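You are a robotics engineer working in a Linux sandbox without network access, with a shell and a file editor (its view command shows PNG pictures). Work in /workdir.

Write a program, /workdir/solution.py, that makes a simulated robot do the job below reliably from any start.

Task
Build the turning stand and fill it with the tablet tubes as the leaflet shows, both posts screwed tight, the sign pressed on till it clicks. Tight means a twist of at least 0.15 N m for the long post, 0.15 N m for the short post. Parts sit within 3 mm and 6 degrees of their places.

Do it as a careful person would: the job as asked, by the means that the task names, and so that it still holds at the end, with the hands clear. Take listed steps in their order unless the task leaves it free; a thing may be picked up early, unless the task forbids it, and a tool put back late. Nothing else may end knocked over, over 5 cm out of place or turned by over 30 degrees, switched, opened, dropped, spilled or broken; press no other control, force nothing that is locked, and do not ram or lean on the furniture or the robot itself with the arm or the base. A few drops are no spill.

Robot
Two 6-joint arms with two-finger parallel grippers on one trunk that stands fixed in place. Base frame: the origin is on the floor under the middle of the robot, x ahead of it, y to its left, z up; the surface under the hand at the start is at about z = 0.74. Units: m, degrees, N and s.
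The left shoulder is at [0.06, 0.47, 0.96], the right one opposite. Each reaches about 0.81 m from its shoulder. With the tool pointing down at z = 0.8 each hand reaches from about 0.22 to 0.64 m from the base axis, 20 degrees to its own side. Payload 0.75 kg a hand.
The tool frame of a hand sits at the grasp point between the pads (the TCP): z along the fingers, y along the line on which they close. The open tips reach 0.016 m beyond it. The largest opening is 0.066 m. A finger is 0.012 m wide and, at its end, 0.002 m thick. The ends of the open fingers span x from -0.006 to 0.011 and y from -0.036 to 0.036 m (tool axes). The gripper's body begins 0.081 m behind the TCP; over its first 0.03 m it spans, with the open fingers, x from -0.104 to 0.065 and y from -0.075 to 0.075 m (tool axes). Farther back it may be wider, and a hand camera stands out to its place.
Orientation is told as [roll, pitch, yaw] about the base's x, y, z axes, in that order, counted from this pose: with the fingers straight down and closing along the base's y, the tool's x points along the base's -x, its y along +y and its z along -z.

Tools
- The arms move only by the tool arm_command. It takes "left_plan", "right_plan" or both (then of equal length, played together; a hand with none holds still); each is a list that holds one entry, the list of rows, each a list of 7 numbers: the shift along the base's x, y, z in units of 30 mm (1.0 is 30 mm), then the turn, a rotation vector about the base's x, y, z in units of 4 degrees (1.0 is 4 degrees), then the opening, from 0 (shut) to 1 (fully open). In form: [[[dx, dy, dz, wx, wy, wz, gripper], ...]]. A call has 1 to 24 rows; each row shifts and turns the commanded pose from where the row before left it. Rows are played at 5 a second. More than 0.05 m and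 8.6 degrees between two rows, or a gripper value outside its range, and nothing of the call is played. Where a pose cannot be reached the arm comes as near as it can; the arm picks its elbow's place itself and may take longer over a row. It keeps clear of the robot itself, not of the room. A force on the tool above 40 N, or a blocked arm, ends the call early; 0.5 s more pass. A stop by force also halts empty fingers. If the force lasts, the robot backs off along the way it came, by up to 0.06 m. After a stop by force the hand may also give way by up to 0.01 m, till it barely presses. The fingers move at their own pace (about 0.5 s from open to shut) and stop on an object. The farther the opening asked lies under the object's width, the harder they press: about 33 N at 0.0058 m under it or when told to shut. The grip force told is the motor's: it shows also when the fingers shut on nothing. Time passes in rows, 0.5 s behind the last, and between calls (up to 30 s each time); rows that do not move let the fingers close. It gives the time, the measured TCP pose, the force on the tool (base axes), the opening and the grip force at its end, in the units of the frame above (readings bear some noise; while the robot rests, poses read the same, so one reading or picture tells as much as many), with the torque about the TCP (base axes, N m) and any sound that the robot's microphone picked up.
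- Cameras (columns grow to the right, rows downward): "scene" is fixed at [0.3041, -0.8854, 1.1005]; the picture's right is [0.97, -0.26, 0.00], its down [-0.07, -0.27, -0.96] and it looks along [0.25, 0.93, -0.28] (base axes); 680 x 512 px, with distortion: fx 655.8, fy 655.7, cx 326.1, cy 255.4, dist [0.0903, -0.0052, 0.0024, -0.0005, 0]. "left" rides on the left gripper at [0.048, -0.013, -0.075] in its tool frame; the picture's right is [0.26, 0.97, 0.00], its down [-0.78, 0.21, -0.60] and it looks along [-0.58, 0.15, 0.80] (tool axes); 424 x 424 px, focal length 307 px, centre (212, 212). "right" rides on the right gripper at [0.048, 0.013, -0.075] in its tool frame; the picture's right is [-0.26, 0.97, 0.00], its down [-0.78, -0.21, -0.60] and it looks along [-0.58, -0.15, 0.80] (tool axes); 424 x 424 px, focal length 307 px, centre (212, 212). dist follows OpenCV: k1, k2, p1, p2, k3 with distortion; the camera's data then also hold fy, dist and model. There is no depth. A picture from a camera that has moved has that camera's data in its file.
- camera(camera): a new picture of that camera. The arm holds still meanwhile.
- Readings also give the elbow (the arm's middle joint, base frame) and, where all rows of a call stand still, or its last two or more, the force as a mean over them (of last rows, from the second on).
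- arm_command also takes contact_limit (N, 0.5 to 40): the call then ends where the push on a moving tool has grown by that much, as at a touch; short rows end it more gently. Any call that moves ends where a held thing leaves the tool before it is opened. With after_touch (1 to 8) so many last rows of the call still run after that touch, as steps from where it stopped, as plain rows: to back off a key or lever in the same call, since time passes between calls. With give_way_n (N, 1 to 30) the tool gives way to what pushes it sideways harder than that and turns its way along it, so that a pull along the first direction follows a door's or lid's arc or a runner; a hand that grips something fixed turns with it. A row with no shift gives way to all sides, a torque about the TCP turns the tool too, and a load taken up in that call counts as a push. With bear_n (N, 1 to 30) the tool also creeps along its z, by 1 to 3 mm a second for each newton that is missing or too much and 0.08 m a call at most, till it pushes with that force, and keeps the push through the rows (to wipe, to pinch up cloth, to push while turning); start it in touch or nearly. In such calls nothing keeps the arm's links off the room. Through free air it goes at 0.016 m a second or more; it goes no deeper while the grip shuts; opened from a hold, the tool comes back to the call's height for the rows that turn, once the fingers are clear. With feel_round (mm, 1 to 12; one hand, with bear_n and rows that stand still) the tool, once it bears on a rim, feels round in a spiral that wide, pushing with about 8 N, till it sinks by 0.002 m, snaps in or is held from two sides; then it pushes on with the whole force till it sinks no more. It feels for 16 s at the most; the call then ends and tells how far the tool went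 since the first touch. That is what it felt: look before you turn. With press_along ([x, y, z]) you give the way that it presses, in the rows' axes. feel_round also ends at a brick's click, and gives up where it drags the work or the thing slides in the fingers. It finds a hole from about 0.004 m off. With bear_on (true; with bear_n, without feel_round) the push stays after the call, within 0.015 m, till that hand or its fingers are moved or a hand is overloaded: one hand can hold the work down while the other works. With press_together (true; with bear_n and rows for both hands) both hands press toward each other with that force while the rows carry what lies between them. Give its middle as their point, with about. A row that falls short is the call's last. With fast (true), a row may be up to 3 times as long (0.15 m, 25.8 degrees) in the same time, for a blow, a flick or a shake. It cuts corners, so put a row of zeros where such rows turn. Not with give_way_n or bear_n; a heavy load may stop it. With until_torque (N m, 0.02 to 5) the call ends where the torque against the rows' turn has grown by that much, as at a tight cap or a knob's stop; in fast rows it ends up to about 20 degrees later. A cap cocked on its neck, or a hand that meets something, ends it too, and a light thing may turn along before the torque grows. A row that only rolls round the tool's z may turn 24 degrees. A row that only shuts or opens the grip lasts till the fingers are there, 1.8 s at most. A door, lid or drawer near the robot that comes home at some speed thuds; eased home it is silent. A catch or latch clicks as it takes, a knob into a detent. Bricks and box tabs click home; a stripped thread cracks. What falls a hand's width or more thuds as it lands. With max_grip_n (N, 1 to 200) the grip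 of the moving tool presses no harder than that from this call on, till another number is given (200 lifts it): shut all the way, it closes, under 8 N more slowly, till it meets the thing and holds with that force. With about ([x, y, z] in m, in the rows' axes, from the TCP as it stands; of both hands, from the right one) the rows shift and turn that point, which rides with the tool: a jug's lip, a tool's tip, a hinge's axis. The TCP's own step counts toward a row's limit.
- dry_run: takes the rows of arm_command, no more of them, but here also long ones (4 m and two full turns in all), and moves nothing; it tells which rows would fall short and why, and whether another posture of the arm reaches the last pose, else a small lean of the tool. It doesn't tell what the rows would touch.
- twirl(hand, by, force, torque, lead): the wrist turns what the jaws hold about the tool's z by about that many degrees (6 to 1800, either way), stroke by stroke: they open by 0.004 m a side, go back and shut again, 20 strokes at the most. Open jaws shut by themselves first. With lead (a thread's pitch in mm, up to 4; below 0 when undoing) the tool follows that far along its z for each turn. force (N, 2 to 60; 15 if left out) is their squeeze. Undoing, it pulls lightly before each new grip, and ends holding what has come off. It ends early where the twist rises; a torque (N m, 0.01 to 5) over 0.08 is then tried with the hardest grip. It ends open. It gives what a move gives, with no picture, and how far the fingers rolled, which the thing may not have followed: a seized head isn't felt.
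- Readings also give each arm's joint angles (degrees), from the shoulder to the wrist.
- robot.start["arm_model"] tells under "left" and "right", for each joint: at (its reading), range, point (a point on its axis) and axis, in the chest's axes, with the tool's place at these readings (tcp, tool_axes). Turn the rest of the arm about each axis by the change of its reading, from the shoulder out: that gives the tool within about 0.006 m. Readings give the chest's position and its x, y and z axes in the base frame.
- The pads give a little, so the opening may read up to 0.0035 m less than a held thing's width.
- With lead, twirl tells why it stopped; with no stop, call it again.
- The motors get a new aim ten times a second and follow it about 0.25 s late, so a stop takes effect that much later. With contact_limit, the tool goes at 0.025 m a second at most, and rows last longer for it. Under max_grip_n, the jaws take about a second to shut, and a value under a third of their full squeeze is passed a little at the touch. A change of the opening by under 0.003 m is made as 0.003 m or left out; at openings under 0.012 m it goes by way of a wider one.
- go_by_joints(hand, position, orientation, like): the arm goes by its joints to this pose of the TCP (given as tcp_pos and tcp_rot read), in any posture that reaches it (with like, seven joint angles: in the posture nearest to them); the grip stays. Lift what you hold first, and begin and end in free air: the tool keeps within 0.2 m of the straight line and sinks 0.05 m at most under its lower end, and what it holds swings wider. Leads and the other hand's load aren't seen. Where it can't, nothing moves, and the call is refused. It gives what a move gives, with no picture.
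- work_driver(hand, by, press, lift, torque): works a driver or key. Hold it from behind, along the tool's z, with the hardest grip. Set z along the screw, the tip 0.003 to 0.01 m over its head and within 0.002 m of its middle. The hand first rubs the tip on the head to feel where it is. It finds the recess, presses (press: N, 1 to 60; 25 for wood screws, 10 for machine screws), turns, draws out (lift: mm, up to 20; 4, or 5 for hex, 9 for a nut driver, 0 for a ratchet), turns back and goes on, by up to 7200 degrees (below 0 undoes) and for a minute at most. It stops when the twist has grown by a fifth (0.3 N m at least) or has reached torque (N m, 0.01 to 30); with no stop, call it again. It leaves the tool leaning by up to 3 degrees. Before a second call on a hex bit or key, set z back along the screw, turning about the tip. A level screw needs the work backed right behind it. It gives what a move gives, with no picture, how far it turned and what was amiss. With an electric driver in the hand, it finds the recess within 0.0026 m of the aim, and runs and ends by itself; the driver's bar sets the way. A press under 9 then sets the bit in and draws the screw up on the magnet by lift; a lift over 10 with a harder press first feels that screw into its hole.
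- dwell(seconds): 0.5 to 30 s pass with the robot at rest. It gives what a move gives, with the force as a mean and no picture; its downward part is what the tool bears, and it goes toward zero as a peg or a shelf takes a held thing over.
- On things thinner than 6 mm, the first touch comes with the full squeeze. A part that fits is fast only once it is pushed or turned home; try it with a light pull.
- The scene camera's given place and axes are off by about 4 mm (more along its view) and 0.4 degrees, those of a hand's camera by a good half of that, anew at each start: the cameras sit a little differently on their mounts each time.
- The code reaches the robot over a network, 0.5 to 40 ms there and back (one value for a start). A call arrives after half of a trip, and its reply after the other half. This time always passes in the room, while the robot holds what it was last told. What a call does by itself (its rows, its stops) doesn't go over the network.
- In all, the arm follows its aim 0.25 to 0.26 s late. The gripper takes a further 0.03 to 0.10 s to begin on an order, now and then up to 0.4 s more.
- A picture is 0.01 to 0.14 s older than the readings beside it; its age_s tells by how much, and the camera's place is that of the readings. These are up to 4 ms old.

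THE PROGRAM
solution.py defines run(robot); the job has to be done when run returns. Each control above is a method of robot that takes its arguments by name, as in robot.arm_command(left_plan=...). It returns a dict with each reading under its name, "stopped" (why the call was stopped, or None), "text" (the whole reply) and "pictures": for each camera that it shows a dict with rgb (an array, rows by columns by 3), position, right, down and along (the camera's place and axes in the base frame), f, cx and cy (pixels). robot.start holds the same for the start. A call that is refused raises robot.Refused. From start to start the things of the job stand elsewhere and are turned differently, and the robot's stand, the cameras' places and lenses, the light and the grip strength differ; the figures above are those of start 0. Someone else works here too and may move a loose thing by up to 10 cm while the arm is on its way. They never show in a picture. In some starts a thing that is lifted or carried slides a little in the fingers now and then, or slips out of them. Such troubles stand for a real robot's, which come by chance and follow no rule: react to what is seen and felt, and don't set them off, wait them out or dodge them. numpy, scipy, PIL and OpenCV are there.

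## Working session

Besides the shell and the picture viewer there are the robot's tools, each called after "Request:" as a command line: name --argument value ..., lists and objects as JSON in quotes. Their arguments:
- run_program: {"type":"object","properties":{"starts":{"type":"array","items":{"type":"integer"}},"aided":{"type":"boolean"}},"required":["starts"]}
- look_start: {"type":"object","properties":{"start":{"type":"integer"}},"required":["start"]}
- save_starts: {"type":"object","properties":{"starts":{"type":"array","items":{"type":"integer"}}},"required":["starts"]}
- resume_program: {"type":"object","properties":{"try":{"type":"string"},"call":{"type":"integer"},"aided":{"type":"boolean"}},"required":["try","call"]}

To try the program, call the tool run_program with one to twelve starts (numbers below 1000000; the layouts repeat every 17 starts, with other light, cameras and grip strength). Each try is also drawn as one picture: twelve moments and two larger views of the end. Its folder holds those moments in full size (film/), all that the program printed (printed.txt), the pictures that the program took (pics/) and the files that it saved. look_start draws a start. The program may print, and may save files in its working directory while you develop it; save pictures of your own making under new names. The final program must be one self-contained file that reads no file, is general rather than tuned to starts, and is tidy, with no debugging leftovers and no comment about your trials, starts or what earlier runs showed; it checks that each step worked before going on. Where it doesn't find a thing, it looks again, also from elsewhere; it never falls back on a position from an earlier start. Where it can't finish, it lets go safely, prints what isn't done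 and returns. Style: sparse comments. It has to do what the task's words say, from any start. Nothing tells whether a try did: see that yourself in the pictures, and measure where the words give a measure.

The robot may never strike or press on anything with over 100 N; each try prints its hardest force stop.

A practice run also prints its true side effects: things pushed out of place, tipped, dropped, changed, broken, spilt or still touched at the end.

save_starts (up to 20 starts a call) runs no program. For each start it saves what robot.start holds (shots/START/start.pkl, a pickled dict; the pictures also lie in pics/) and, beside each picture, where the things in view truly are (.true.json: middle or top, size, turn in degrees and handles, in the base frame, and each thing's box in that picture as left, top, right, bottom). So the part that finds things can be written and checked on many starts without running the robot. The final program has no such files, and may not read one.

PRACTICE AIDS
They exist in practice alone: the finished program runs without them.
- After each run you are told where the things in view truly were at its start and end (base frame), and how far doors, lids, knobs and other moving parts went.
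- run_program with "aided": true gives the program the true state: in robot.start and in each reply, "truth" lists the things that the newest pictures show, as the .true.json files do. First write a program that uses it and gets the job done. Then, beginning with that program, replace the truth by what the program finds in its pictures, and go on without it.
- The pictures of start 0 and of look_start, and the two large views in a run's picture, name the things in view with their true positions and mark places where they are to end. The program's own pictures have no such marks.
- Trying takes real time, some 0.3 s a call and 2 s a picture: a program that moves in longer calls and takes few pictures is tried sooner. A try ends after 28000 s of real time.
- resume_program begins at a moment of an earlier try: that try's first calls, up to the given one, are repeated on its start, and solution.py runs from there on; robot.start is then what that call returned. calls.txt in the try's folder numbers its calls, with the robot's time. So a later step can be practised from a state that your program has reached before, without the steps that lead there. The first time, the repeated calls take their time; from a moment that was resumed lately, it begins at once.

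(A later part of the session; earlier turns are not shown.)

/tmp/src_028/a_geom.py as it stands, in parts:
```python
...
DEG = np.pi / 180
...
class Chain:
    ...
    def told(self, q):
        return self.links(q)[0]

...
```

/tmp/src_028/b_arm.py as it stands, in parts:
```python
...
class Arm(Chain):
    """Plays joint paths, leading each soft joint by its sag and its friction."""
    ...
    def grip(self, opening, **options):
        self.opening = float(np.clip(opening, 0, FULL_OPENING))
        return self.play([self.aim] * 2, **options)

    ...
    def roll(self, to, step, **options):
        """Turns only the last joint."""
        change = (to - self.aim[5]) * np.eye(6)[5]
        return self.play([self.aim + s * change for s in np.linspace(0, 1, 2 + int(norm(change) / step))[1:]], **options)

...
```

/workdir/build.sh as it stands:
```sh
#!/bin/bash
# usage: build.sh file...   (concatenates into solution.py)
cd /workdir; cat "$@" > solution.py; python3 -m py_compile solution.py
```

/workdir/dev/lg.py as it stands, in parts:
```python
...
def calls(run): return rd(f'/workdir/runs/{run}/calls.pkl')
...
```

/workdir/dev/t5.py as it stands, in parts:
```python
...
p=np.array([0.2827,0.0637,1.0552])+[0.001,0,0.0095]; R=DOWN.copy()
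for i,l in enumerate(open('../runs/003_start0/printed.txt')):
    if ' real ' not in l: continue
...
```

Request:
run_program --starts '[54,55,56,57,58,59]' --aided false

```text
start 54: the program ran to its end; ended at 1273 s after 824 calls; force stops 0; side effects: none; picture: runs/029_start54/film.png
truly, at the start (base frame, m): stand foot middle [0.559, -0.003, 0.778], turned -137.0 degrees; brass bearing middle [0.329, 0.438, 0.745], turned -9.0 degrees; orange turntable middle [0.357, 0.248, 0.759], turned -75.0 degrees; orange tablet tube middle [0.426, 0.026, 0.782], turned 109.0 degrees; orange tablet tube middle [0.383, -0.261, 0.782], turned 83.0 degrees; orange tablet tube middle [0.395, -0.332, 0.782], turned -77.0 degrees; orange tablet tube middle [0.425, -0.17, 0.782], turned 101.0 degrees; orange tablet tube middle [0.328, -0.047, 0.782], turned -13.0 degrees; blue turntable middle [0.574, 0.211, 0.759], turned -78.0 degrees; blue tablet tube middle [0.539, -0.205, 0.782], turned 69.0 degrees; blue tablet tube middle [0.355, -0.183, 0.782], turned -94.0 degrees; blue tablet tube middle [0.456, -0.382, 0.782], turned 123.0 degrees; blue tablet tube middle [0.455, -0.318, 0.782], turned -98.0 degrees; blue tablet tube middle [0.343, 0.026, 0.782], turned -140.0 degrees; long post middle [0.428, 0.375, 0.809], turned -81.0 degrees; short post middle [0.366, 0.367, 0.784], turned -34.0 degrees
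truly, at the end (base frame, m): stand foot middle [0.358, 0.081, 0.778], turned -136.0 degrees; orange turntable middle [0.358, 0.081, 0.787], turned -172.0 degrees; orange tablet tube middle [0.397, 0.101, 0.815], turned -38.0 degrees; orange tablet tube middle [0.313, 0.088, 0.815], turned -33.0 degrees; orange tablet tube middle [0.337, 0.04, 0.815], turned 0.0 degrees; orange tablet tube middle [0.389, 0.049, 0.815], turned 149.0 degrees; orange tablet tube middle [0.351, 0.125, 0.815], turned -72.0 degrees; blue turntable middle [0.358, 0.081, 0.915], turned 101.0 degrees; blue tablet tube middle [0.317, 0.101, 0.944], turned -31.0 degrees; blue tablet tube middle [0.402, 0.09, 0.944], turned 23.0 degrees; blue tablet tube middle [0.379, 0.042, 0.944], turned 88.0 degrees; blue tablet tube middle [0.363, 0.126, 0.944], turned 93.0 degrees; blue tablet tube middle [0.327, 0.049, 0.944], turned 179.0 degrees; long post middle [0.358, 0.081, 0.876], turned -16.0 degrees; short post middle [0.358, 0.081, 0.979], turned -57.0 degrees; round offer sign middle [0.358, 0.081, 1.031], turned -91.0 degrees
The stand is built and filled.

start 55: the program ran to its end; ended at 1537 s after 976 calls; force stops 0; side effects: none; picture: runs/029_start55/film.png
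truly, at the start (base frame, m): stand foot middle [0.559, -0.011, 0.778], turned -87.0 degrees; brass bearing middle [0.411, 0.376, 0.745], turned -97.0 degrees; orange turntable middle [0.474, 0.183, 0.759], turned -84.0 degrees; orange tablet tube middle [0.396, 0.013, 0.782], turned -12.0 degrees; orange tablet tube middle [0.673, -0.168, 0.782], turned 150.0 degrees; orange tablet tube middle [0.463, -0.128, 0.782], turned 37.0 degrees; orange tablet tube middle [0.611, -0.395, 0.782], turned -117.0 degrees; orange tablet tube middle [0.668, -0.02, 0.782], turned 33.0 degrees; blue turntable middle [0.663, 0.149, 0.759], turned 94.0 degrees; blue tablet tube middle [0.357, -0.085, 0.782], turned 66.0 degrees; blue tablet tube middle [0.498, -0.292, 0.782], turned 104.0 degrees; blue tablet tube middle [0.445, -0.067, 0.782], turned 10.0 degrees; blue tablet tube middle [0.381, -0.389, 0.782], turned 149.0 degrees; blue tablet tube middle [0.605, -0.173, 0.782], turned 24.0 degrees; long post middle [0.683, 0.309, 0.809], turned -79.0 degrees; short post middle [0.349, 0.22, 0.784], turned 162.0 degrees
truly, at the end (base frame, m): stand foot middle [0.392, 0.097, 0.778], turned -107.0 degrees; orange turntable middle [0.392, 0.097, 0.787], turned 71.0 degrees; orange tablet tube middle [0.42, 0.133, 0.815], turned -145.0 degrees; orange tablet tube middle [0.391, 0.052, 0.815], turned -129.0 degrees; orange tablet tube middle [0.367, 0.134, 0.815], turned -98.0 degrees; orange tablet tube middle [0.435, 0.082, 0.815], turned 79.0 degrees; orange tablet tube middle [0.35, 0.084, 0.815], turned 50.0 degrees; blue turntable middle [0.392, 0.098, 0.915], turned -88.0 degrees; blue tablet tube middle [0.43, 0.073, 0.943], turned -91.0 degrees; blue tablet tube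 middle [0.348, 0.097, 0.943], turned 153.0 degrees; blue tablet tube middle [0.377, 0.14, 0.943], turned -140.0 degrees; blue tablet tube middle [0.428, 0.125, 0.943], turned 126.0 degrees; blue tablet tube middle [0.38, 0.055, 0.943], turned 71.0 degrees; long post middle [0.392, 0.097, 0.875], turned -116.0 degrees; short post middle [0.392, 0.097, 0.979], turned 140.0 degrees; round offer sign middle [0.392, 0.097, 1.031], turned 168.0 degrees
Setback: the orange turntable is not where it was
Setback: the orange tube does not go in
The stand is built and filled.

start 56: the program ran to its end; ended at 1193 s after 756 calls; force stops 0; side effects: none; picture: runs/029_start56/film.png
truly, at the start (base frame, m): stand foot middle [0.434, -0.065, 0.778], turned -90.0 degrees; brass bearing middle [0.255, 0.324, 0.745], turned 89.0 degrees; orange turntable middle [0.314, 0.167, 0.759], turned -98.0 degrees; orange tablet tube middle [0.297, -0.217, 0.782], turned 75.0 degrees; orange tablet tube middle [0.395, -0.421, 0.782], turned 131.0 degrees; orange tablet tube middle [0.305, -0.033, 0.782], turned -68.0 degrees; orange tablet tube middle [0.391, -0.216, 0.782], turned -46.0 degrees; orange tablet tube middle [0.546, -0.019, 0.782], turned -15.0 degrees; blue turntable middle [0.53, 0.117, 0.759], turned 51.0 degrees; blue tablet tube middle [0.568, -0.356, 0.782], turned 37.0 degrees; blue tablet tube middle [0.461, -0.456, 0.782], turned -11.0 degrees; blue tablet tube middle [0.552, -0.13, 0.782], turned 135.0 degrees; blue tablet tube middle [0.363, -0.309, 0.782], turned -126.0 degrees; blue tablet tube middle [0.558, -0.264, 0.782], turned -42.0 degrees; long post middle [0.552, 0.255, 0.809], turned -67.0 degrees; short post middle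 [0.459, 0.25, 0.784], turned 172.0 degrees
truly, at the end (base frame, m): stand foot middle [0.351, -0.047, 0.778], turned -103.0 degrees; orange turntable middle [0.351, -0.047, 0.787], turned -127.0 degrees; orange tablet tube middle [0.316, -0.02, 0.815], turned 111.0 degrees; orange tablet tube middle [0.365, -0.089, 0.815], turned -14.0 degrees; orange tablet tube middle [0.315, -0.073, 0.815], turned -22.0 degrees; orange tablet tube middle [0.397, -0.048, 0.815], turned -119.0 degrees; orange tablet tube middle [0.366, -0.005, 0.815], turned -74.0 degrees; blue turntable middle [0.352, -0.046, 0.915], turned 23.0 degrees; blue tablet tube middle [0.313, -0.024, 0.944], turned -7.0 degrees; blue tablet tube middle [0.396, -0.042, 0.944], turned 174.0 degrees; blue tablet tube middle [0.369, -0.087, 0.944], turned -124.0 degrees; blue tablet tube middle [0.362, -0.002, 0.944], turned -74.0 degrees; blue tablet tube middle [0.318, -0.077, 0.944], turned -25.0 degrees; long post middle [0.351, -0.047, 0.876], turned -134.0 degrees; short post middle [0.351, -0.047, 0.979], turned -154.0 degrees; round offer sign middle [0.351, -0.047, 1.031], turned 51.0 degrees
The stand is built and filled.

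start 57: the program ran to its end; ended at 1167 s after 742 calls; force stops 0; side effects: none; picture: runs/029_start57/film.png
truly, at the start (base frame, m): stand foot middle [0.361, -0.004, 0.778], turned -18.0 degrees; brass bearing middle [0.369, 0.296, 0.745], turned -59.0 degrees; orange turntable middle [0.379, 0.175, 0.759], turned -90.0 degrees; orange tablet tube middle [0.602, -0.098, 0.782], turned -99.0 degrees; orange tablet tube middle [0.64, -0.226, 0.782], turned -24.0 degrees; orange tablet tube middle [0.423, -0.208, 0.782], turned 168.0 degrees; orange tablet tube middle [0.471, -0.265, 0.782], turned 60.0 degrees; orange tablet tube middle [0.515, -0.169, 0.782], turned 162.0 degrees; blue turntable middle [0.551, 0.164, 0.759], turned -102.0 degrees; blue tablet tube middle [0.304, -0.295, 0.782], turned 149.0 degrees; blue tablet tube middle [0.371, -0.144, 0.782], turned 134.0 degrees; blue tablet tube middle [0.378, -0.302, 0.782], turned -106.0 degrees; blue tablet tube middle [0.451, -0.38, 0.782], turned -169.0 degrees; blue tablet tube middle [0.485, -0.051, 0.782], turned -164.0 degrees; long post middle [0.486, 0.288, 0.809], turned -61.0 degrees; short post middle [0.413, 0.379, 0.784], turned -53.0 degrees
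truly, at the end (base frame, m): stand foot middle [0.339, 0.066, 0.778], turned -21.0 degrees; orange turntable middle [0.339, 0.066, 0.787], turned 102.0 degrees; orange tablet tube middle [0.361, 0.028, 0.815], turned -28.0 degrees; orange tablet tube middle [0.309, 0.032, 0.815], turned 2.0 degrees; orange tablet tube middle [0.297, 0.084, 0.815], turned 49.0 degrees; orange tablet tube middle [0.342, 0.111, 0.815], turned -140.0 degrees; orange tablet tube middle [0.382, 0.076, 0.815], turned 12.0 degrees; blue turntable middle [0.339, 0.066, 0.915], turned 146.0 degrees; blue tablet tube middle [0.382, 0.055, 0.944], turned -167.0 degrees; blue tablet tube middle [0.31, 0.102, 0.944], turned 46.0 degrees; blue tablet tube middle [0.341, 0.022, 0.944], turned -40.0 degrees; blue tablet tube middle [0.363, 0.104, 0.944], turned -169.0 degrees; blue tablet tube middle [0.297, 0.051, 0.944], turned 166.0 degrees; long post middle [0.339, 0.066, 0.876], turned -95.0 degrees; short post middle [0.339, 0.066, 0.979], turned -87.0 degrees; round offer sign middle [0.339, 0.066, 1.031], turned -137.0 degrees
The stand is built and filled.

start 58: the program ran to its end; ended at 1220 s after 751 calls; force stops 0; side effects: none; picture: runs/029_start58/film.png
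truly, at the start (base frame, m): stand foot middle [0.425, 0.051, 0.778], turned -9.0 degrees; brass bearing middle [0.306, 0.436, 0.745], turned 84.0 degrees; orange turntable middle [0.425, 0.224, 0.759], turned -86.0 degrees; orange tablet tube middle [0.555, 0.005, 0.782], turned 172.0 degrees; orange tablet tube middle [0.295, -0.386, 0.782], turned 6.0 degrees; orange tablet tube middle [0.487, -0.361, 0.782], turned 134.0 degrees; orange tablet tube middle [0.397, -0.276, 0.782], turned -150.0 degrees; orange tablet tube middle [0.555, -0.398, 0.782], turned -40.0 degrees; blue turntable middle [0.629, 0.149, 0.759], turned 151.0 degrees; blue tablet tube middle [0.301, -0.07, 0.782], turned -176.0 degrees; blue tablet tube middle [0.448, -0.093, 0.782], turned -82.0 degrees; blue tablet tube middle [0.37, -0.222, 0.782], turned 109.0 degrees; blue tablet tube middle [0.543, -0.073, 0.782], turned 91.0 degrees; blue tablet tube middle [0.366, -0.091, 0.782], turned 103.0 degrees; long post middle [0.627, 0.278, 0.809], turned -93.0 degrees; short post middle [0.56, 0.369, 0.784], turned -117.0 degrees
truly, at the end (base frame, m): stand foot middle [0.374, 0.077, 0.778], turned -10.0 degrees; orange turntable middle [0.374, 0.077, 0.787], turned 180.0 degrees; orange tablet tube middle [0.417, 0.091, 0.815], turned 24.0 degrees; orange tablet tube middle [0.331, 0.091, 0.815], turned 61.0 degrees; orange tablet tube middle [0.4, 0.041, 0.815], turned -150.0 degrees; orange tablet tube middle [0.374, 0.122, 0.815], turned 32.0 degrees; orange tablet tube middle [0.348, 0.041, 0.815], turned -24.0 degrees; blue turntable middle [0.374, 0.077, 0.915], turned 49.0 degrees; blue tablet tube middle [0.412, 0.1, 0.944], turned 129.0 degrees; blue tablet tube middle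 [0.356, 0.036, 0.944], turned -161.0 degrees; blue tablet tube middle [0.363, 0.121, 0.944], turned 117.0 degrees; blue tablet tube middle [0.407, 0.048, 0.944], turned 156.0 degrees; blue tablet tube middle [0.328, 0.082, 0.944], turned 37.0 degrees; long post middle [0.374, 0.077, 0.876], turned -119.0 degrees; short post middle [0.374, 0.077, 0.979], turned -171.0 degrees; round offer sign middle [0.374, 0.077, 1.031], turned 59.0 degrees
Setback: the orange turntable slipped out
Setback: the orange tube does not go in
The stand is built and filled.

start 59: the program ran to its end; ended at 1107 s after 709 calls; force stops 0; side effects: none; picture: runs/029_start59/film.png
truly, at the start (base frame, m): stand foot middle [0.375, -0.08, 0.778], turned 154.0 degrees; brass bearing middle [0.433, 0.347, 0.745], turned -4.0 degrees; orange turntable middle [0.364, 0.122, 0.759], turned -95.0 degrees; orange tablet tube middle [0.407, -0.269, 0.782], turned 40.0 degrees; orange tablet tube middle [0.507, -0.185, 0.782], turned 84.0 degrees; orange tablet tube middle [0.341, -0.343, 0.782], turned 13.0 degrees; orange tablet tube middle [0.504, -0.122, 0.782], turned 67.0 degrees; orange tablet tube middle [0.626, 0.014, 0.782], turned 178.0 degrees; blue turntable middle [0.573, 0.136, 0.759], turned -72.0 degrees; blue tablet tube middle [0.325, -0.452, 0.782], turned 111.0 degrees; blue tablet tube middle [0.412, -0.499, 0.782], turned 93.0 degrees; blue tablet tube middle [0.403, -0.335, 0.782], turned -70.0 degrees; blue tablet tube middle [0.576, -0.112, 0.782], turned -93.0 degrees; blue tablet tube middle [0.579, -0.252, 0.782], turned -25.0 degrees; long post middle [0.582, 0.268, 0.809], turned -115.0 degrees; short post middle [0.35, 0.347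, 0.784], turned -60.0 degrees
truly, at the end (base frame, m): stand foot middle [0.356, -0.057, 0.778], turned 154.0 degrees; orange turntable middle [0.356, -0.058, 0.787], turned -122.0 degrees; orange tablet tube middle [0.402, -0.054, 0.815], turned -15.0 degrees; orange tablet tube middle [0.322, -0.086, 0.815], turned 102.0 degrees; orange tablet tube middle [0.318, -0.034, 0.815], turned 77.0 degrees; orange tablet tube middle [0.374, -0.099, 0.815], turned 154.0 degrees; orange tablet tube middle [0.367, -0.015, 0.815], turned 76.0 degrees; blue turntable middle [0.356, -0.057, 0.915], turned -108.0 degrees; blue tablet tube middle [0.33, -0.093, 0.944], turned 164.0 degrees; blue tablet tube middle [0.314, -0.043, 0.944], turned 64.0 degrees; blue tablet tube middle [0.383, -0.093, 0.944], turned 31.0 degrees; blue tablet tube middle [0.357, -0.011, 0.944], turned -27.0 degrees; blue tablet tube middle [0.4, -0.043, 0.944], turned -30.0 degrees; long post middle [0.356, -0.057, 0.876], turned -149.0 degrees; short post middle [0.356, -0.057, 0.979], turned 170.0 degrees; round offer sign middle [0.356, -0.057, 1.031], turned -166.0 degrees
The stand is built and filled.
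```

Request:
run_program --starts '[60,61,62,63,64]' --aided false

```text
start 60: the program ran to its end; ended at 1186 s after 774 calls; force stops 0; side effects: none; picture: runs/030_start60/film.png
truly, at the start (base frame, m): stand foot middle [0.397, 0.141, 0.778], turned -165.0 degrees; brass bearing middle [0.409, 0.501, 0.745], turned -1.0 degrees; orange turntable middle [0.452, 0.311, 0.759], turned -88.0 degrees; orange tablet tube middle [0.316, -0.001, 0.782], turned -157.0 degrees; orange tablet tube middle [0.494, -0.027, 0.782], turned -23.0 degrees; orange tablet tube middle [0.352, -0.188, 0.782], turned -11.0 degrees; orange tablet tube middle [0.412, -0.138, 0.782], turned 122.0 degrees; orange tablet tube middle [0.619, -0.056, 0.782], turned -104.0 degrees; blue turntable middle [0.593, 0.112, 0.759], turned 143.0 degrees; blue tablet tube middle [0.491, -0.291, 0.782], turned 173.0 degrees; blue tablet tube middle [0.422, -0.025, 0.782], turned -134.0 degrees; blue tablet tube middle [0.462, -0.207, 0.782], turned -170.0 degrees; blue tablet tube middle [0.481, -0.14, 0.782], turned -3.0 degrees; blue tablet tube middle [0.323, -0.137, 0.782], turned -172.0 degrees; long post middle [0.466, 0.456, 0.809], turned -119.0 degrees; short post middle [0.322, 0.336, 0.784], turned -16.0 degrees
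truly, at the end (base frame, m): stand foot middle [0.349, 0.095, 0.778], turned -172.0 degrees; orange turntable middle [0.349, 0.095, 0.787], turned 155.0 degrees; orange tablet tube middle [0.316, 0.126, 0.815], turned 129.0 degrees; orange tablet tube middle [0.394, 0.09, 0.815], turned -170.0 degrees; orange tablet tube middle [0.31, 0.073, 0.815], turned -120.0 degrees; orange tablet tube middle [0.368, 0.136, 0.815], turned 94.0 degrees; orange tablet tube middle [0.358, 0.051, 0.815], turned -38.0 degrees; blue turntable middle [0.349, 0.095, 0.915], turned 39.0 degrees; blue tablet tube middle [0.305, 0.106, 0.944], turned 135.0 degrees; blue tablet tube middle [0.378, 0.06, 0.944], turned -102.0 degrees; blue tablet tube middle [0.346, 0.14, 0.944], turned 32.0 degrees; blue tablet tube middle [0.325, 0.057, 0.944], turned -30.0 degrees; blue tablet tube middle [0.391, 0.112, 0.944], turned 112.0 degrees; long post middle [0.349, 0.095, 0.876], turned -171.0 degrees; short post middle [0.349, 0.095, 0.979], turned -43.0 degrees; round offer sign middle [0.349, 0.095, 1.031], turned 3.0 degrees
Setback: the red sign is not where it was
The stand is built and filled.

start 61: the program ran to its end; ended at 1122 s after 733 calls; force stops 0; side effects: none; picture: runs/030_start61/film.png
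truly, at the start (base frame, m): stand foot middle [0.376, 0.036, 0.778], turned -177.0 degrees; brass bearing middle [0.328, 0.396, 0.745], turned -8.0 degrees; orange turntable middle [0.403, 0.278, 0.759], turned -96.0 degrees; orange tablet tube middle [0.471, -0.382, 0.782], turned 112.0 degrees; orange tablet tube middle [0.621, -0.156, 0.782], turned 21.0 degrees; orange tablet tube middle [0.36, -0.268, 0.782], turned -22.0 degrees; orange tablet tube middle [0.452, -0.088, 0.782], turned -33.0 degrees; orange tablet tube middle [0.303, -0.364, 0.782], turned -72.0 degrees; blue turntable middle [0.609, 0.214, 0.759], turned -170.0 degrees; blue tablet tube middle [0.352, -0.157, 0.782], turned -65.0 degrees; blue tablet tube middle [0.556, 0.045, 0.782], turned -121.0 degrees; blue tablet tube middle [0.599, -0.036, 0.782], turned -8.0 degrees; blue tablet tube middle [0.391, -0.082, 0.782], turned 177.0 degrees; blue tablet tube middle [0.519, -0.088, 0.782], turned -178.0 degrees; long post middle [0.555, 0.351, 0.809], turned -70.0 degrees; short post middle [0.733, 0.347, 0.784], turned -69.0 degrees
truly, at the end (base frame, m): stand foot middle [0.354, 0.065, 0.778], turned -172.0 degrees; orange turntable middle [0.354, 0.065, 0.787], turned 77.0 degrees; orange tablet tube middle [0.313, 0.047, 0.815], turned 22.0 degrees; orange tablet tube middle [0.359, 0.021, 0.815], turned 71.0 degrees; orange tablet tube middle [0.398, 0.056, 0.815], turned 86.0 degrees; orange tablet tube middle [0.377, 0.105, 0.815], turned -111.0 degrees; orange tablet tube middle [0.324, 0.099, 0.815], turned -61.0 degrees; blue turntable middle [0.354, 0.065, 0.915], turned 78.0 degrees; blue tablet tube middle [0.323, 0.099, 0.943], turned -134.0 degrees; blue tablet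 tube middle [0.376, 0.105, 0.943], turned 159.0 degrees; blue tablet tube middle [0.359, 0.021, 0.943], turned 52.0 degrees; blue tablet tube middle [0.314, 0.046, 0.943], turned 111.0 degrees; blue tablet tube middle [0.398, 0.057, 0.943], turned 101.0 degrees; long post middle [0.354, 0.065, 0.875], turned -119.0 degrees; short post middle [0.354, 0.065, 0.979], turned -98.0 degrees; round offer sign middle [0.354, 0.065, 1.031], turned -77.0 degrees
The stand is built and filled.

start 62: the program ran to its end; ended at 1101 s after 713 calls; force stops 0; side effects: none; picture: runs/030_start62/film.png
truly, at the start (base frame, m): stand foot middle [0.366, 0.083, 0.778], turned 134.0 degrees; brass bearing middle [0.558, 0.503, 0.745], turned -57.0 degrees; orange turntable middle [0.334, 0.32, 0.759], turned -170.0 degrees; orange tablet tube middle [0.374, -0.191, 0.782], turned -81.0 degrees; orange tablet tube middle [0.366, -0.13, 0.782], turned -99.0 degrees; orange tablet tube middle [0.545, 0.027, 0.782], turned 80.0 degrees; orange tablet tube middle [0.606, -0.189, 0.782], turned 63.0 degrees; orange tablet tube middle [0.439, -0.23, 0.782], turned -93.0 degrees; blue turntable middle [0.537, 0.281, 0.759], turned 92.0 degrees; blue tablet tube middle [0.328, -0.298, 0.782], turned -11.0 degrees; blue tablet tube middle [0.561, -0.048, 0.782], turned 21.0 degrees; blue tablet tube middle [0.597, 0.179, 0.782], turned -177.0 degrees; blue tablet tube middle [0.434, -0.091, 0.782], turned 161.0 degrees; blue tablet tube middle [0.492, -0.139, 0.782], turned -111.0 degrees; long post middle [0.478, 0.393, 0.809], turned -88.0 degrees; short post middle [0.544, 0.417, 0.784], turned -144.0 degrees
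truly, at the end (base frame, m): stand foot middle [0.363, 0.083, 0.778], turned 132.0 degrees; orange turntable middle [0.363, 0.084, 0.787], turned 74.0 degrees; orange tablet tube middle [0.321, 0.067, 0.815], turned -13.0 degrees; orange tablet tube middle [0.335, 0.119, 0.815], turned -128.0 degrees; orange tablet tube middle [0.407, 0.072, 0.815], turned -113.0 degrees; orange tablet tube middle [0.365, 0.039, 0.815], turned 130.0 degrees; orange tablet tube middle [0.388, 0.122, 0.815], turned -114.0 degrees; blue turntable middle [0.363, 0.083, 0.915], turned -22.0 degrees; blue tablet tube middle [0.351, 0.127, 0.944], turned 178.0 degrees; blue tablet tube middle [0.398, 0.055, 0.944], turned 89.0 degrees; blue tablet tube middle [0.401, 0.108, 0.944], turned 84.0 degrees; blue tablet tube middle [0.318, 0.086, 0.944], turned 97.0 degrees; blue tablet tube middle [0.347, 0.041, 0.944], turned -80.0 degrees; long post middle [0.363, 0.083, 0.876], turned -119.0 degrees; short post middle [0.363, 0.083, 0.979], turned 175.0 degrees; round offer sign middle [0.363, 0.083, 1.031], turned -75.0 degrees
The stand is built and filled.

start 63: the program ran to its end; ended at 1224 s after 778 calls; force stops 0; side effects: none; picture: runs/030_start63/film.png
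truly, at the start (base frame, m): stand foot middle [0.528, -0.074, 0.778], turned -83.0 degrees; brass bearing middle [0.679, 0.25, 0.745], turned -129.0 degrees; orange turntable middle [0.355, 0.127, 0.759], turned -102.0 degrees; orange tablet tube middle [0.494, -0.259, 0.782], turned -112.0 degrees; orange tablet tube middle [0.397, -0.079, 0.782], turned 15.0 degrees; orange tablet tube middle [0.366, -0.132, 0.782], turned -5.0 degrees; orange tablet tube middle [0.36, -0.495, 0.782], turned 116.0 degrees; orange tablet tube middle [0.546, -0.52, 0.782], turned 162.0 degrees; blue turntable middle [0.573, 0.12, 0.759], turned -93.0 degrees; blue tablet tube middle [0.577, -0.431, 0.782], turned 71.0 degrees; blue tablet tube middle [0.374, -0.41, 0.782], turned -86.0 degrees; blue tablet tube middle [0.383, 0.008, 0.782], turned -60.0 degrees; blue tablet tube middle [0.309, -0.064, 0.782], turned -69.0 degrees; blue tablet tube middle [0.419, -0.193, 0.782], turned 103.0 degrees; long post middle [0.559, 0.263, 0.809], turned -123.0 degrees; short post middle [0.485, 0.274, 0.784], turned -55.0 degrees
truly, at the end (base frame, m): stand foot middle [0.367, 0.083, 0.778], turned -63.0 degrees; orange turntable middle [0.367, 0.083, 0.787], turned 168.0 degrees; orange tablet tube middle [0.385, 0.043, 0.815], turned -73.0 degrees; orange tablet tube middle [0.411, 0.089, 0.815], turned -75.0 degrees; orange tablet tube middle [0.327, 0.106, 0.815], turned -7.0 degrees; orange tablet tube middle [0.376, 0.127, 0.815], turned -18.0 degrees; orange tablet tube middle [0.334, 0.053, 0.815], turned 170.0 degrees; blue turntable middle [0.367, 0.083, 0.915], turned 165.0 degrees; blue tablet tube middle [0.378, 0.127, 0.944], turned -45.0 degrees; blue tablet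 tube middle [0.329, 0.108, 0.944], turned 147.0 degrees; blue tablet tube middle [0.383, 0.041, 0.944], turned -122.0 degrees; blue tablet tube middle [0.411, 0.086, 0.944], turned -148.0 degrees; blue tablet tube middle [0.332, 0.055, 0.944], turned 140.0 degrees; long post middle [0.367, 0.083, 0.876], turned -162.0 degrees; short post middle [0.367, 0.083, 0.979], turned -78.0 degrees; round offer sign middle [0.367, 0.083, 1.031], turned -24.0 degrees
The stand is built and filled.

start 64: the program ran to its end; ended at 1194 s after 796 calls; force stops 0; side effects: none; picture: runs/030_start64/film.png
truly, at the start (base frame, m): stand foot middle [0.472, 0.039, 0.778], turned -99.0 degrees; brass bearing middle [0.478, 0.449, 0.745], turned 29.0 degrees; orange turntable middle [0.373, 0.268, 0.759], turned -95.0 degrees; orange tablet tube middle [0.485, -0.384, 0.782], turned -67.0 degrees; orange tablet tube middle [0.602, -0.275, 0.782], turned 36.0 degrees; orange tablet tube middle [0.301, 0.158, 0.782], turned 123.0 degrees; orange tablet tube middle [0.484, -0.29, 0.782], turned 76.0 degrees; orange tablet tube middle [0.311, -0.317, 0.782], turned 177.0 degrees; blue turntable middle [0.565, 0.238, 0.759], turned -71.0 degrees; blue tablet tube middle [0.298, 0.058, 0.782], turned -98.0 degrees; blue tablet tube middle [0.404, -0.252, 0.782], turned 4.0 degrees; blue tablet tube middle [0.34, -0.077, 0.782], turned 22.0 degrees; blue tablet tube middle [0.529, -0.162, 0.782], turned 98.0 degrees; blue tablet tube middle [0.626, -0.155, 0.782], turned 87.0 degrees; long post middle [0.488, 0.381, 0.809], turned -67.0 degrees; short post middle [0.712, 0.29, 0.784], turned -155.0 degrees
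truly, at the end (base frame, m): stand foot middle [0.379, 0.073, 0.778], turned -99.0 degrees; orange turntable middle [0.379, 0.073, 0.787], turned 100.0 degrees; orange tablet tube middle [0.4, 0.034, 0.815], turned 2.0 degrees; orange tablet tube middle [0.338, 0.092, 0.815], turned -50.0 degrees; orange tablet tube middle [0.423, 0.082, 0.815], turned -117.0 degrees; orange tablet tube middle [0.348, 0.04, 0.815], turned 57.0 degrees; orange tablet tube middle [0.384, 0.118, 0.815], turned -34.0 degrees; blue turntable middle [0.379, 0.073, 0.915], turned -180.0 degrees; blue tablet tube middle [0.335, 0.086, 0.944], turned 172.0 degrees; blue tablet tube middle [0.378, 0.118, 0.944], turned -170.0 degrees; blue tablet tube middle [0.421, 0.087, 0.944], turned -55.0 degrees; blue tablet tube middle [0.352, 0.036, 0.944], turned 70.0 degrees; blue tablet tube middle [0.405, 0.037, 0.944], turned 140.0 degrees; long post middle [0.379, 0.073, 0.876], turned -120.0 degrees; short post middle [0.379, 0.073, 0.979], turned 170.0 degrees; round offer sign middle [0.379, 0.073, 1.031], turned -63.0 degrees
The stand is built and filled.
```

```bash
cd /workdir; grep -H "slipped" runs/*/printed.txt | grep -v "^runs/02[357]" | sed 's/printed.txt//' | sort | uniq -c; ls runs/029_start58/pics | head -80 | tr '\n' ' '; ls runs/029_start58/pics | wc -l; grep -v "s arm_command$\|s camera$\|s go_by_joints$" runs/029_start58/calls.txt runs/028_start53/calls.txt | head -20
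```

```text
      1 runs/020_start19/:Setback: the orange turntable slipped out
      1 runs/021_start25/:Setback: the brass bearing slipped out
      2 runs/028_start53/:Setback: the orange turntable slipped out
      1 runs/029_start58/:Setback: the orange turntable slipped out
000_left.json 000_left.png 000_right.json 000_right.png 000_scene.json 000_scene.png 001_left.json 001_left.png 004_right.json 004_right.png 010_left.json 010_left.png 012_left.json 012_left.png 015_left.json 015_left.png 017_left.json 017_left.png 020_left.json 020_left.png 022_left.json 022_left.png 025_left.json 025_left.png 027_left.json 027_left.png 030_left.json 030_left.png 034_right.json 034_right.png 036_right.json 036_right.png 039_right.json 039_right.png 041_right.json 041_right.png 044_right.json 044_right.png 046_right.json 046_right.png 049_right.json 049_right.png 051_right.json 051_right.png 055_right.json 055_right.png 059_left.json 059_left.png 061_left.json 061_left.png 064_left.json 064_left.png 068_left.json 068_left.png 080_left.json 080_left.png 083_left.json 083_left.png 085_left.json 085_left.png 087_left.json 087_left.png 089_left.json 089_left.png 091_left.json 091_left.png 095_left.json 095_left.png 097_left.json 097_left.png 100_left.json 100_left.png 102_left.json 102_left.png 108_left.json 108_left.png 113_left.json 113_left.png 116_left.json 116_left.png 496
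```

```bash
cd /workdir; cp solution.py /tmp/final_solution.py; md5sum solution.py runs/028_start48/solution.py runs/030_start64/solution.py; ls runs/029_start58/film; python3 - <<'EOF'
import glob
from PIL import Image, ImageDraw
runs=sorted(glob.glob('runs/028_*')+glob.glob('runs/029_*')+glob.glob('runs/030_*'))
W,H=260,330
M=Image.new('RGB',(W*6,H*3))
for i,r in enumerate(runs):
    fs=sorted(f for f in glob.glob(r+'/film/*') if f.endswith(('png','jpg')))
    im=[Image.open(f) for f in fs]; im=[x for x in im if x.size[0]>x.size[1]][-1].convert('RGB')
    c=im.crop((130,70,130+W,70+H)); ImageDraw.Draw(c).text((4,4),r[5:],fill=(255,255,0))
    M.paste(c,(W*(i%6),H*(i//6)))
M.save('v/ends_unaided.png')
fs=sorted(glob.glob('runs/029_start58/pics/*_*.png'))
fs=[f for f in fs if 116<=int(f.split('/')[-1][:3])<=175][:24]
M=Image.new('RGB',(212*6,212*4))
for i,f in enumerate(fs):
    c=Image.open(f).convert('RGB').resize((212,212)); ImageDraw.Draw(c).text((4,4),f.split('/')[-1],fill=(255,255,0)); M.paste(c,(212*(i%6),212*(i//6)))
M.save('v/slip58.png')
EOF
python3 - <<'EOF'
for r in ('030_start64','029_start59'):
    L=[l.split() for l in open(f'/workdir/runs/{r}/calls.txt')]
    run=[]
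    for a,b in zip(L,L[1:]):
        if b[3]=='arm_command' and float(b[1])-float(a[1])<0.85: run.append(int(b[0]))
        else:
            if len(run)>5: print(r,run[0],run[-1],b)
            run=[]
EOF
```

```text
1e795b4aa6125faf22977a575b9ab303  solution.py
1e795b4aa6125faf22977a575b9ab303  runs/028_start48/solution.py
1e795b4aa6125faf22977a575b9ab303  runs/030_start64/solution.py
00_0s.png
01_48s.png
02_79s.png
03_141s.png
04_203s.png
05_290s.png
06_371s.png
07_525s.png
08_742s.png
09_966s.png
10_1078s.png
11_1220s.png
030_start64 247 259 ['260', '419.0', 's', 'arm_command']
030_start64 566 573 ['574', '872.8', 's', 'arm_command']
030_start64 783 790 ['791', '1184.6', 's', 'arm_command']
029_start59 222 231 ['232', '383.0', 's', 'arm_command']
029_start59 500 509 ['510', '807.6', 's', 'arm_command']
029_start59 694 703 ['704', '1097.0', 's', 'arm_command']
```

View /workdir/v/ends_unaided.png

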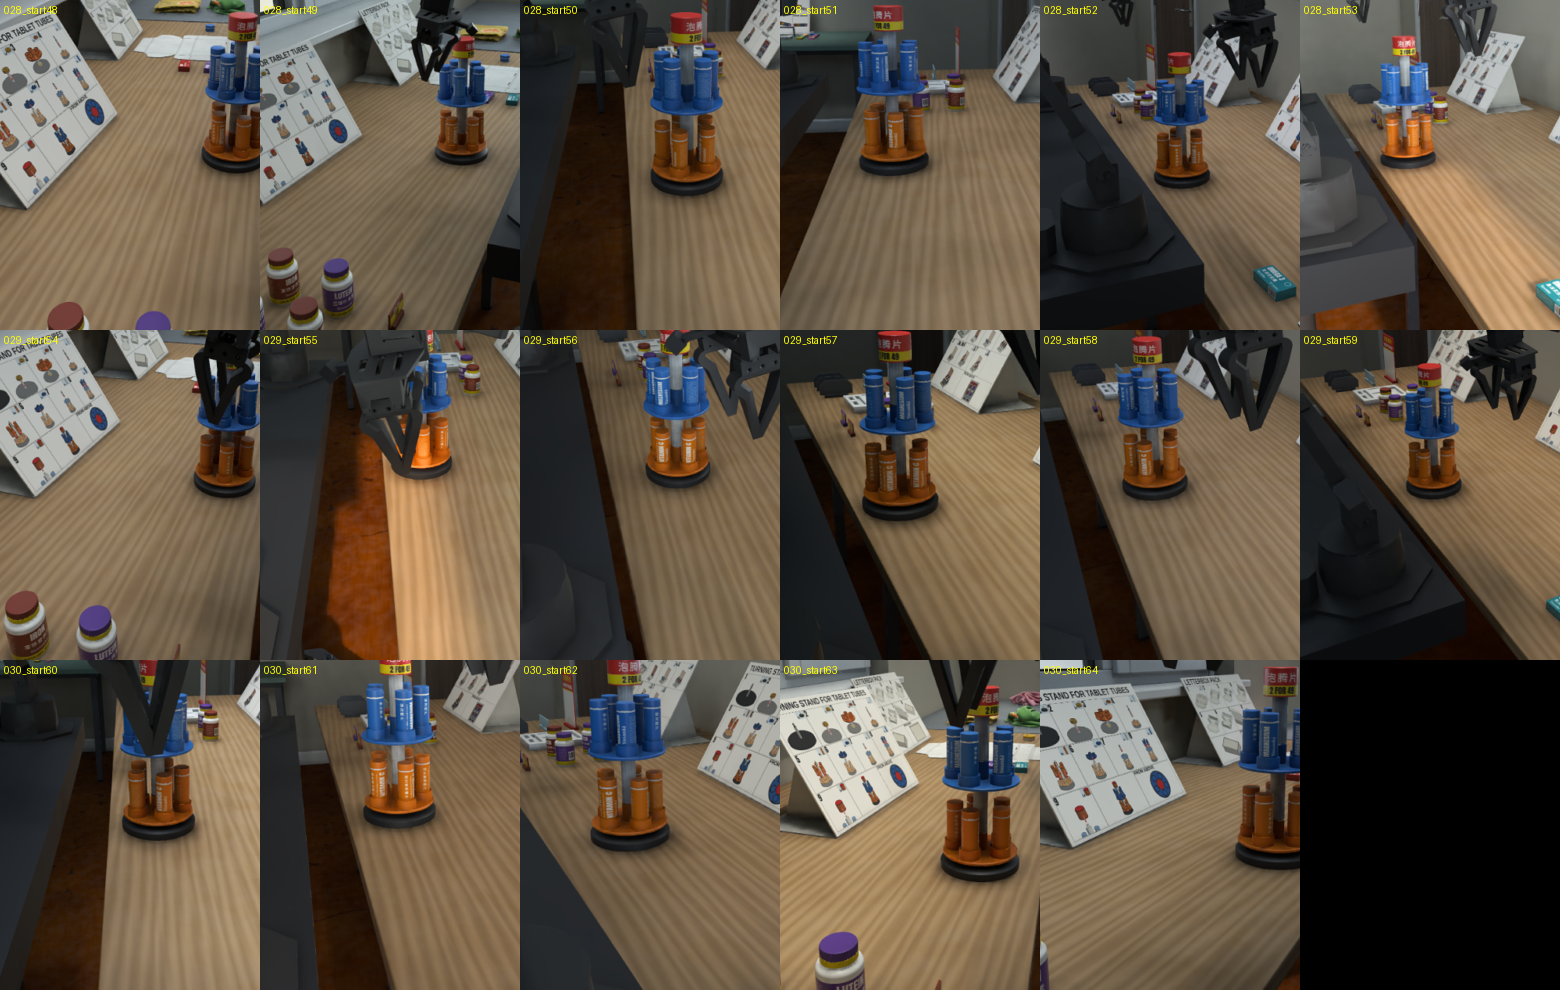

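View /workdir/v/slip58.png

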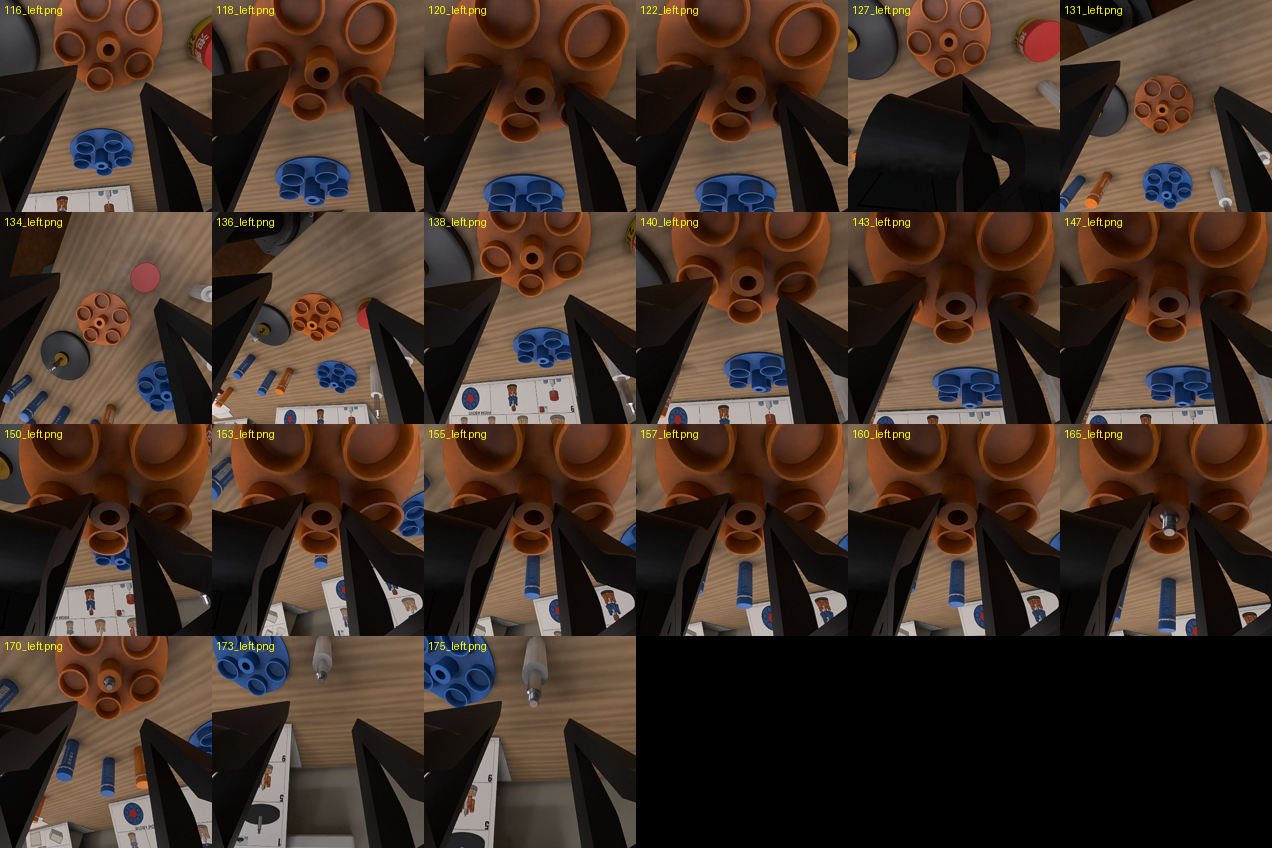

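```bash
cd /workdir; cat > dev/breakaway.py <<'EOF'


def run(robot):
    arm = min((Arm(robot, s) for s in ("left", "right")), key=lambda a: abs(a.told(a.q)[1, 3]))
    arm.opening = arm.width
    def steps(n, d):
        out = []
        for _ in range(n):
            arm.roll(arm.aim[5] + d * DEG, 7 * DEG)
            out.append((arm.q[5] / DEG, arm.twist))
        return np.array(out)
    arm.roll(60 * DEG, 15 * DEG)
    free = steps(8, -2)
    arm.grip(0)
    held = steps(20, -1.5)
    base = np.median(free[2:, 1])
    print(arm.side, "width", arm.width, "free twist", base)
    print("net twist", np.round(held[:, 1] - base, 2).tolist())
    print("roll", np.round(held[:, 0] - free[-1, 0], 1).tolist())
EOF
./build.sh src/a_geom.py src/b_arm.py dev/breakaway.py
```

```text
(no output)
```

Request:
resume_program --try "030_start64" --call 260

```text
start 64: the program ran to its end; ended at 442 s after 30 calls; force stops 0; side effects: spin post is still touched; picture: runs/031_start64/film.png
truly, at the start (base frame, m): stand foot middle [0.472, 0.039, 0.778], turned -99.0 degrees; brass bearing middle [0.478, 0.449, 0.745], turned 29.0 degrees; orange turntable middle [0.373, 0.268, 0.759], turned -95.0 degrees; orange tablet tube middle [0.485, -0.384, 0.782], turned -67.0 degrees; orange tablet tube middle [0.602, -0.275, 0.782], turned 36.0 degrees; orange tablet tube middle [0.301, 0.158, 0.782], turned 123.0 degrees; orange tablet tube middle [0.484, -0.29, 0.782], turned 76.0 degrees; orange tablet tube middle [0.311, -0.317, 0.782], turned 177.0 degrees; blue turntable middle [0.565, 0.238, 0.759], turned -71.0 degrees; blue tablet tube middle [0.298, 0.058, 0.782], turned -98.0 degrees; blue tablet tube middle [0.404, -0.252, 0.782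], turned 4.0 degrees; blue tablet tube middle [0.34, -0.077, 0.782], turned 22.0 degrees; blue tablet tube middle [0.529, -0.162, 0.782], turned 98.0 degrees; blue tablet tube middle [0.626, -0.155, 0.782], turned 87.0 degrees; long post middle [0.488, 0.381, 0.809], turned -67.0 degrees; short post middle [0.712, 0.29, 0.784], turned -155.0 degrees
truly, at the end (base frame, m): stand foot middle [0.379, 0.073, 0.778], turned -99.0 degrees; brass bearing middle [0.378, 0.073, 0.763], turned 9.0 degrees; orange turntable middle [0.378, 0.073, 0.787], turned -110.0 degrees; orange tablet tube middle [0.485, -0.384, 0.782], turned -67.0 degrees; orange tablet tube middle [0.602, -0.275, 0.782], turned 36.0 degrees; orange tablet tube middle [0.301, 0.158, 0.782], turned 123.0 degrees; orange tablet tube middle [0.484, -0.29, 0.782], turned 76.0 degrees; orange tablet tube middle [0.311, -0.317, 0.782], turned 177.0 degrees; blue turntable middle [0.565, 0.238, 0.759], turned -71.0 degrees; blue tablet tube middle [0.429, -0.104, 0.782], turned -122.0 degrees; blue tablet tube middle [0.404, -0.252, 0.782], turned 4.0 degrees; blue tablet tube middle [0.34, -0.077, 0.782], turned 22.0 degrees; blue tablet tube middle [0.529, -0.162, 0.782], turned 98.0 degrees; blue tablet tube middle [0.626, -0.155, 0.782], turned 87.0 degrees; long post middle [0.379, 0.073, 0.876], turned -90.0 degrees; short post middle [0.712, 0.29, 0.784], turned -155.0 degrees
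left width 0.0237 free twist -0.06
net twist [-0.32, -0.32, -0.3, -0.29, -0.25, -0.27, -0.25, -0.22, -0.2, -0.17, -0.14, -0.14, -0.1, -0.1, -0.12, -0.07, -0.1, -0.04, -0.04, -0.11]
roll [-0.6, -2.3, -3.7, -5.3, -6.9, -8.3, -9.8, -11.3, -13.1, -14.4, -15.8, -17.4, -19.0, -20.7, -22.2, -23.6, -25.1, -26.6, -28.2, -29.8]
```

Request:
resume_program --try "029_start59" --call 510

```text
start 59: the program ran to its end; ended at 831 s after 30 calls; force stops 0; side effects: spin top post is still touched; picture: runs/032_start59/film.png
truly, at the start (base frame, m): stand foot middle [0.375, -0.08, 0.778], turned 154.0 degrees; brass bearing middle [0.433, 0.347, 0.745], turned -4.0 degrees; orange turntable middle [0.364, 0.122, 0.759], turned -95.0 degrees; orange tablet tube middle [0.407, -0.269, 0.782], turned 40.0 degrees; orange tablet tube middle [0.507, -0.185, 0.782], turned 84.0 degrees; orange tablet tube middle [0.341, -0.343, 0.782], turned 13.0 degrees; orange tablet tube middle [0.504, -0.122, 0.782], turned 67.0 degrees; orange tablet tube middle [0.626, 0.014, 0.782], turned 178.0 degrees; blue turntable middle [0.573, 0.136, 0.759], turned -72.0 degrees; blue tablet tube middle [0.325, -0.452, 0.782], turned 111.0 degrees; blue tablet tube middle [0.412, -0.499, 0.782], turned 93.0 degrees; blue tablet tube middle [0.403, -0.335, 0.782], turned -70.0 degrees; blue tablet tube middle [0.576, -0.112, 0.782], turned -93.0 degrees; blue tablet tube middle [0.579, -0.252, 0.782], turned -25.0 degrees; long post middle [0.582, 0.268, 0.809], turned -115.0 degrees; short post middle [0.35, 0.347, 0.784], turned -60.0 degrees
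truly, at the end (base frame, m): stand foot middle [0.356, -0.057, 0.778], turned 154.0 degrees; orange turntable middle [0.356, -0.058, 0.787], turned -122.0 degrees; orange tablet tube middle [0.401, -0.054, 0.815], turned -15.0 degrees; orange tablet tube middle [0.322, -0.086, 0.815], turned 102.0 degrees; orange tablet tube middle [0.318, -0.035, 0.815], turned 77.0 degrees; orange tablet tube middle [0.374, -0.099, 0.815], turned 154.0 degrees; orange tablet tube middle [0.367, -0.015, 0.815], turned 76.0 degrees; blue turntable middle [0.356, -0.057, 0.915], turned -106.0 degrees; blue tablet tube middle [0.325, -0.452, 0.782], turned 111.0 degrees; blue tablet tube middle [0.412, -0.499, 0.782], turned 93.0 degrees; blue tablet tube middle [0.403, -0.335, 0.782], turned -70.0 degrees; blue tablet tube middle [0.576, -0.112, 0.782], turned -93.0 degrees; blue tablet tube middle [0.579, -0.252, 0.782], turned -25.0 degrees; long post middle [0.356, -0.057, 0.876], turned -149.0 degrees; short post middle [0.356, -0.058, 0.979], turned -161.0 degrees; round offer sign middle [0.727, 0.301, 0.762], turned -115.0 degrees
right width 0.0233 free twist -0.11
net twist [-0.31, -0.27, -0.2, -0.22, -0.19, -0.2, -0.15, -0.15, -0.15, -0.12, -0.08, -0.09, -0.05, -0.04, -0.07, -0.02, -0.04, -0.02, -0.02, -0.05]
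roll [-0.6, -2.2, -4.0, -5.5, -6.9, -8.3, -10.0, -11.3, -13.1, -14.4, -15.9, -17.4, -18.9, -20.5, -22.1, -23.6, -25.6, -26.7, -28.3, -29.7]
```

```bash
cd /workdir; ./build.sh src/*.py; md5sum solution.py /tmp/final_solution.py runs/030_start64/solution.py; tail -12 solution.py; grep -H Setback runs/02[89]_*/printed.txt runs/030_*/printed.txt
```

```text
1e795b4aa6125faf22977a575b9ab303  solution.py
1e795b4aa6125faf22977a575b9ab303  /tmp/final_solution.py
1e795b4aa6125faf22977a575b9ab303  runs/030_start64/solution.py
            self.go(self.busy, PARK)


def run(robot):
    job = Job(robot)
    for stage in (job.work, job.finish):
        try:
            stage()
        except (Setback, robot.Refused) as setback:
            print("Setback:", setback)
    undone = [step.name for step in job.undone()]
    print("Not done: " + "; ".join(undone) if undone else "The stand is built and filled.")
runs/028_start48/printed.txt:Setback: the black foot is not where it was
runs/028_start53/printed.txt:Setback: the orange turntable slipped out
runs/028_start53/printed.txt:Setback: the orange turntable slipped out
runs/029_start55/printed.txt:Setback: the orange turntable is not where it was
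runs/029_start55/printed.txt:Setback: the orange tube does not go in
runs/029_start58/printed.txt:Setback: the orange turntable slipped out
runs/029_start58/printed.txt:Setback: the orange tube does not go in
runs/030_start60/printed.txt:Setback: the red sign is not where it was
```

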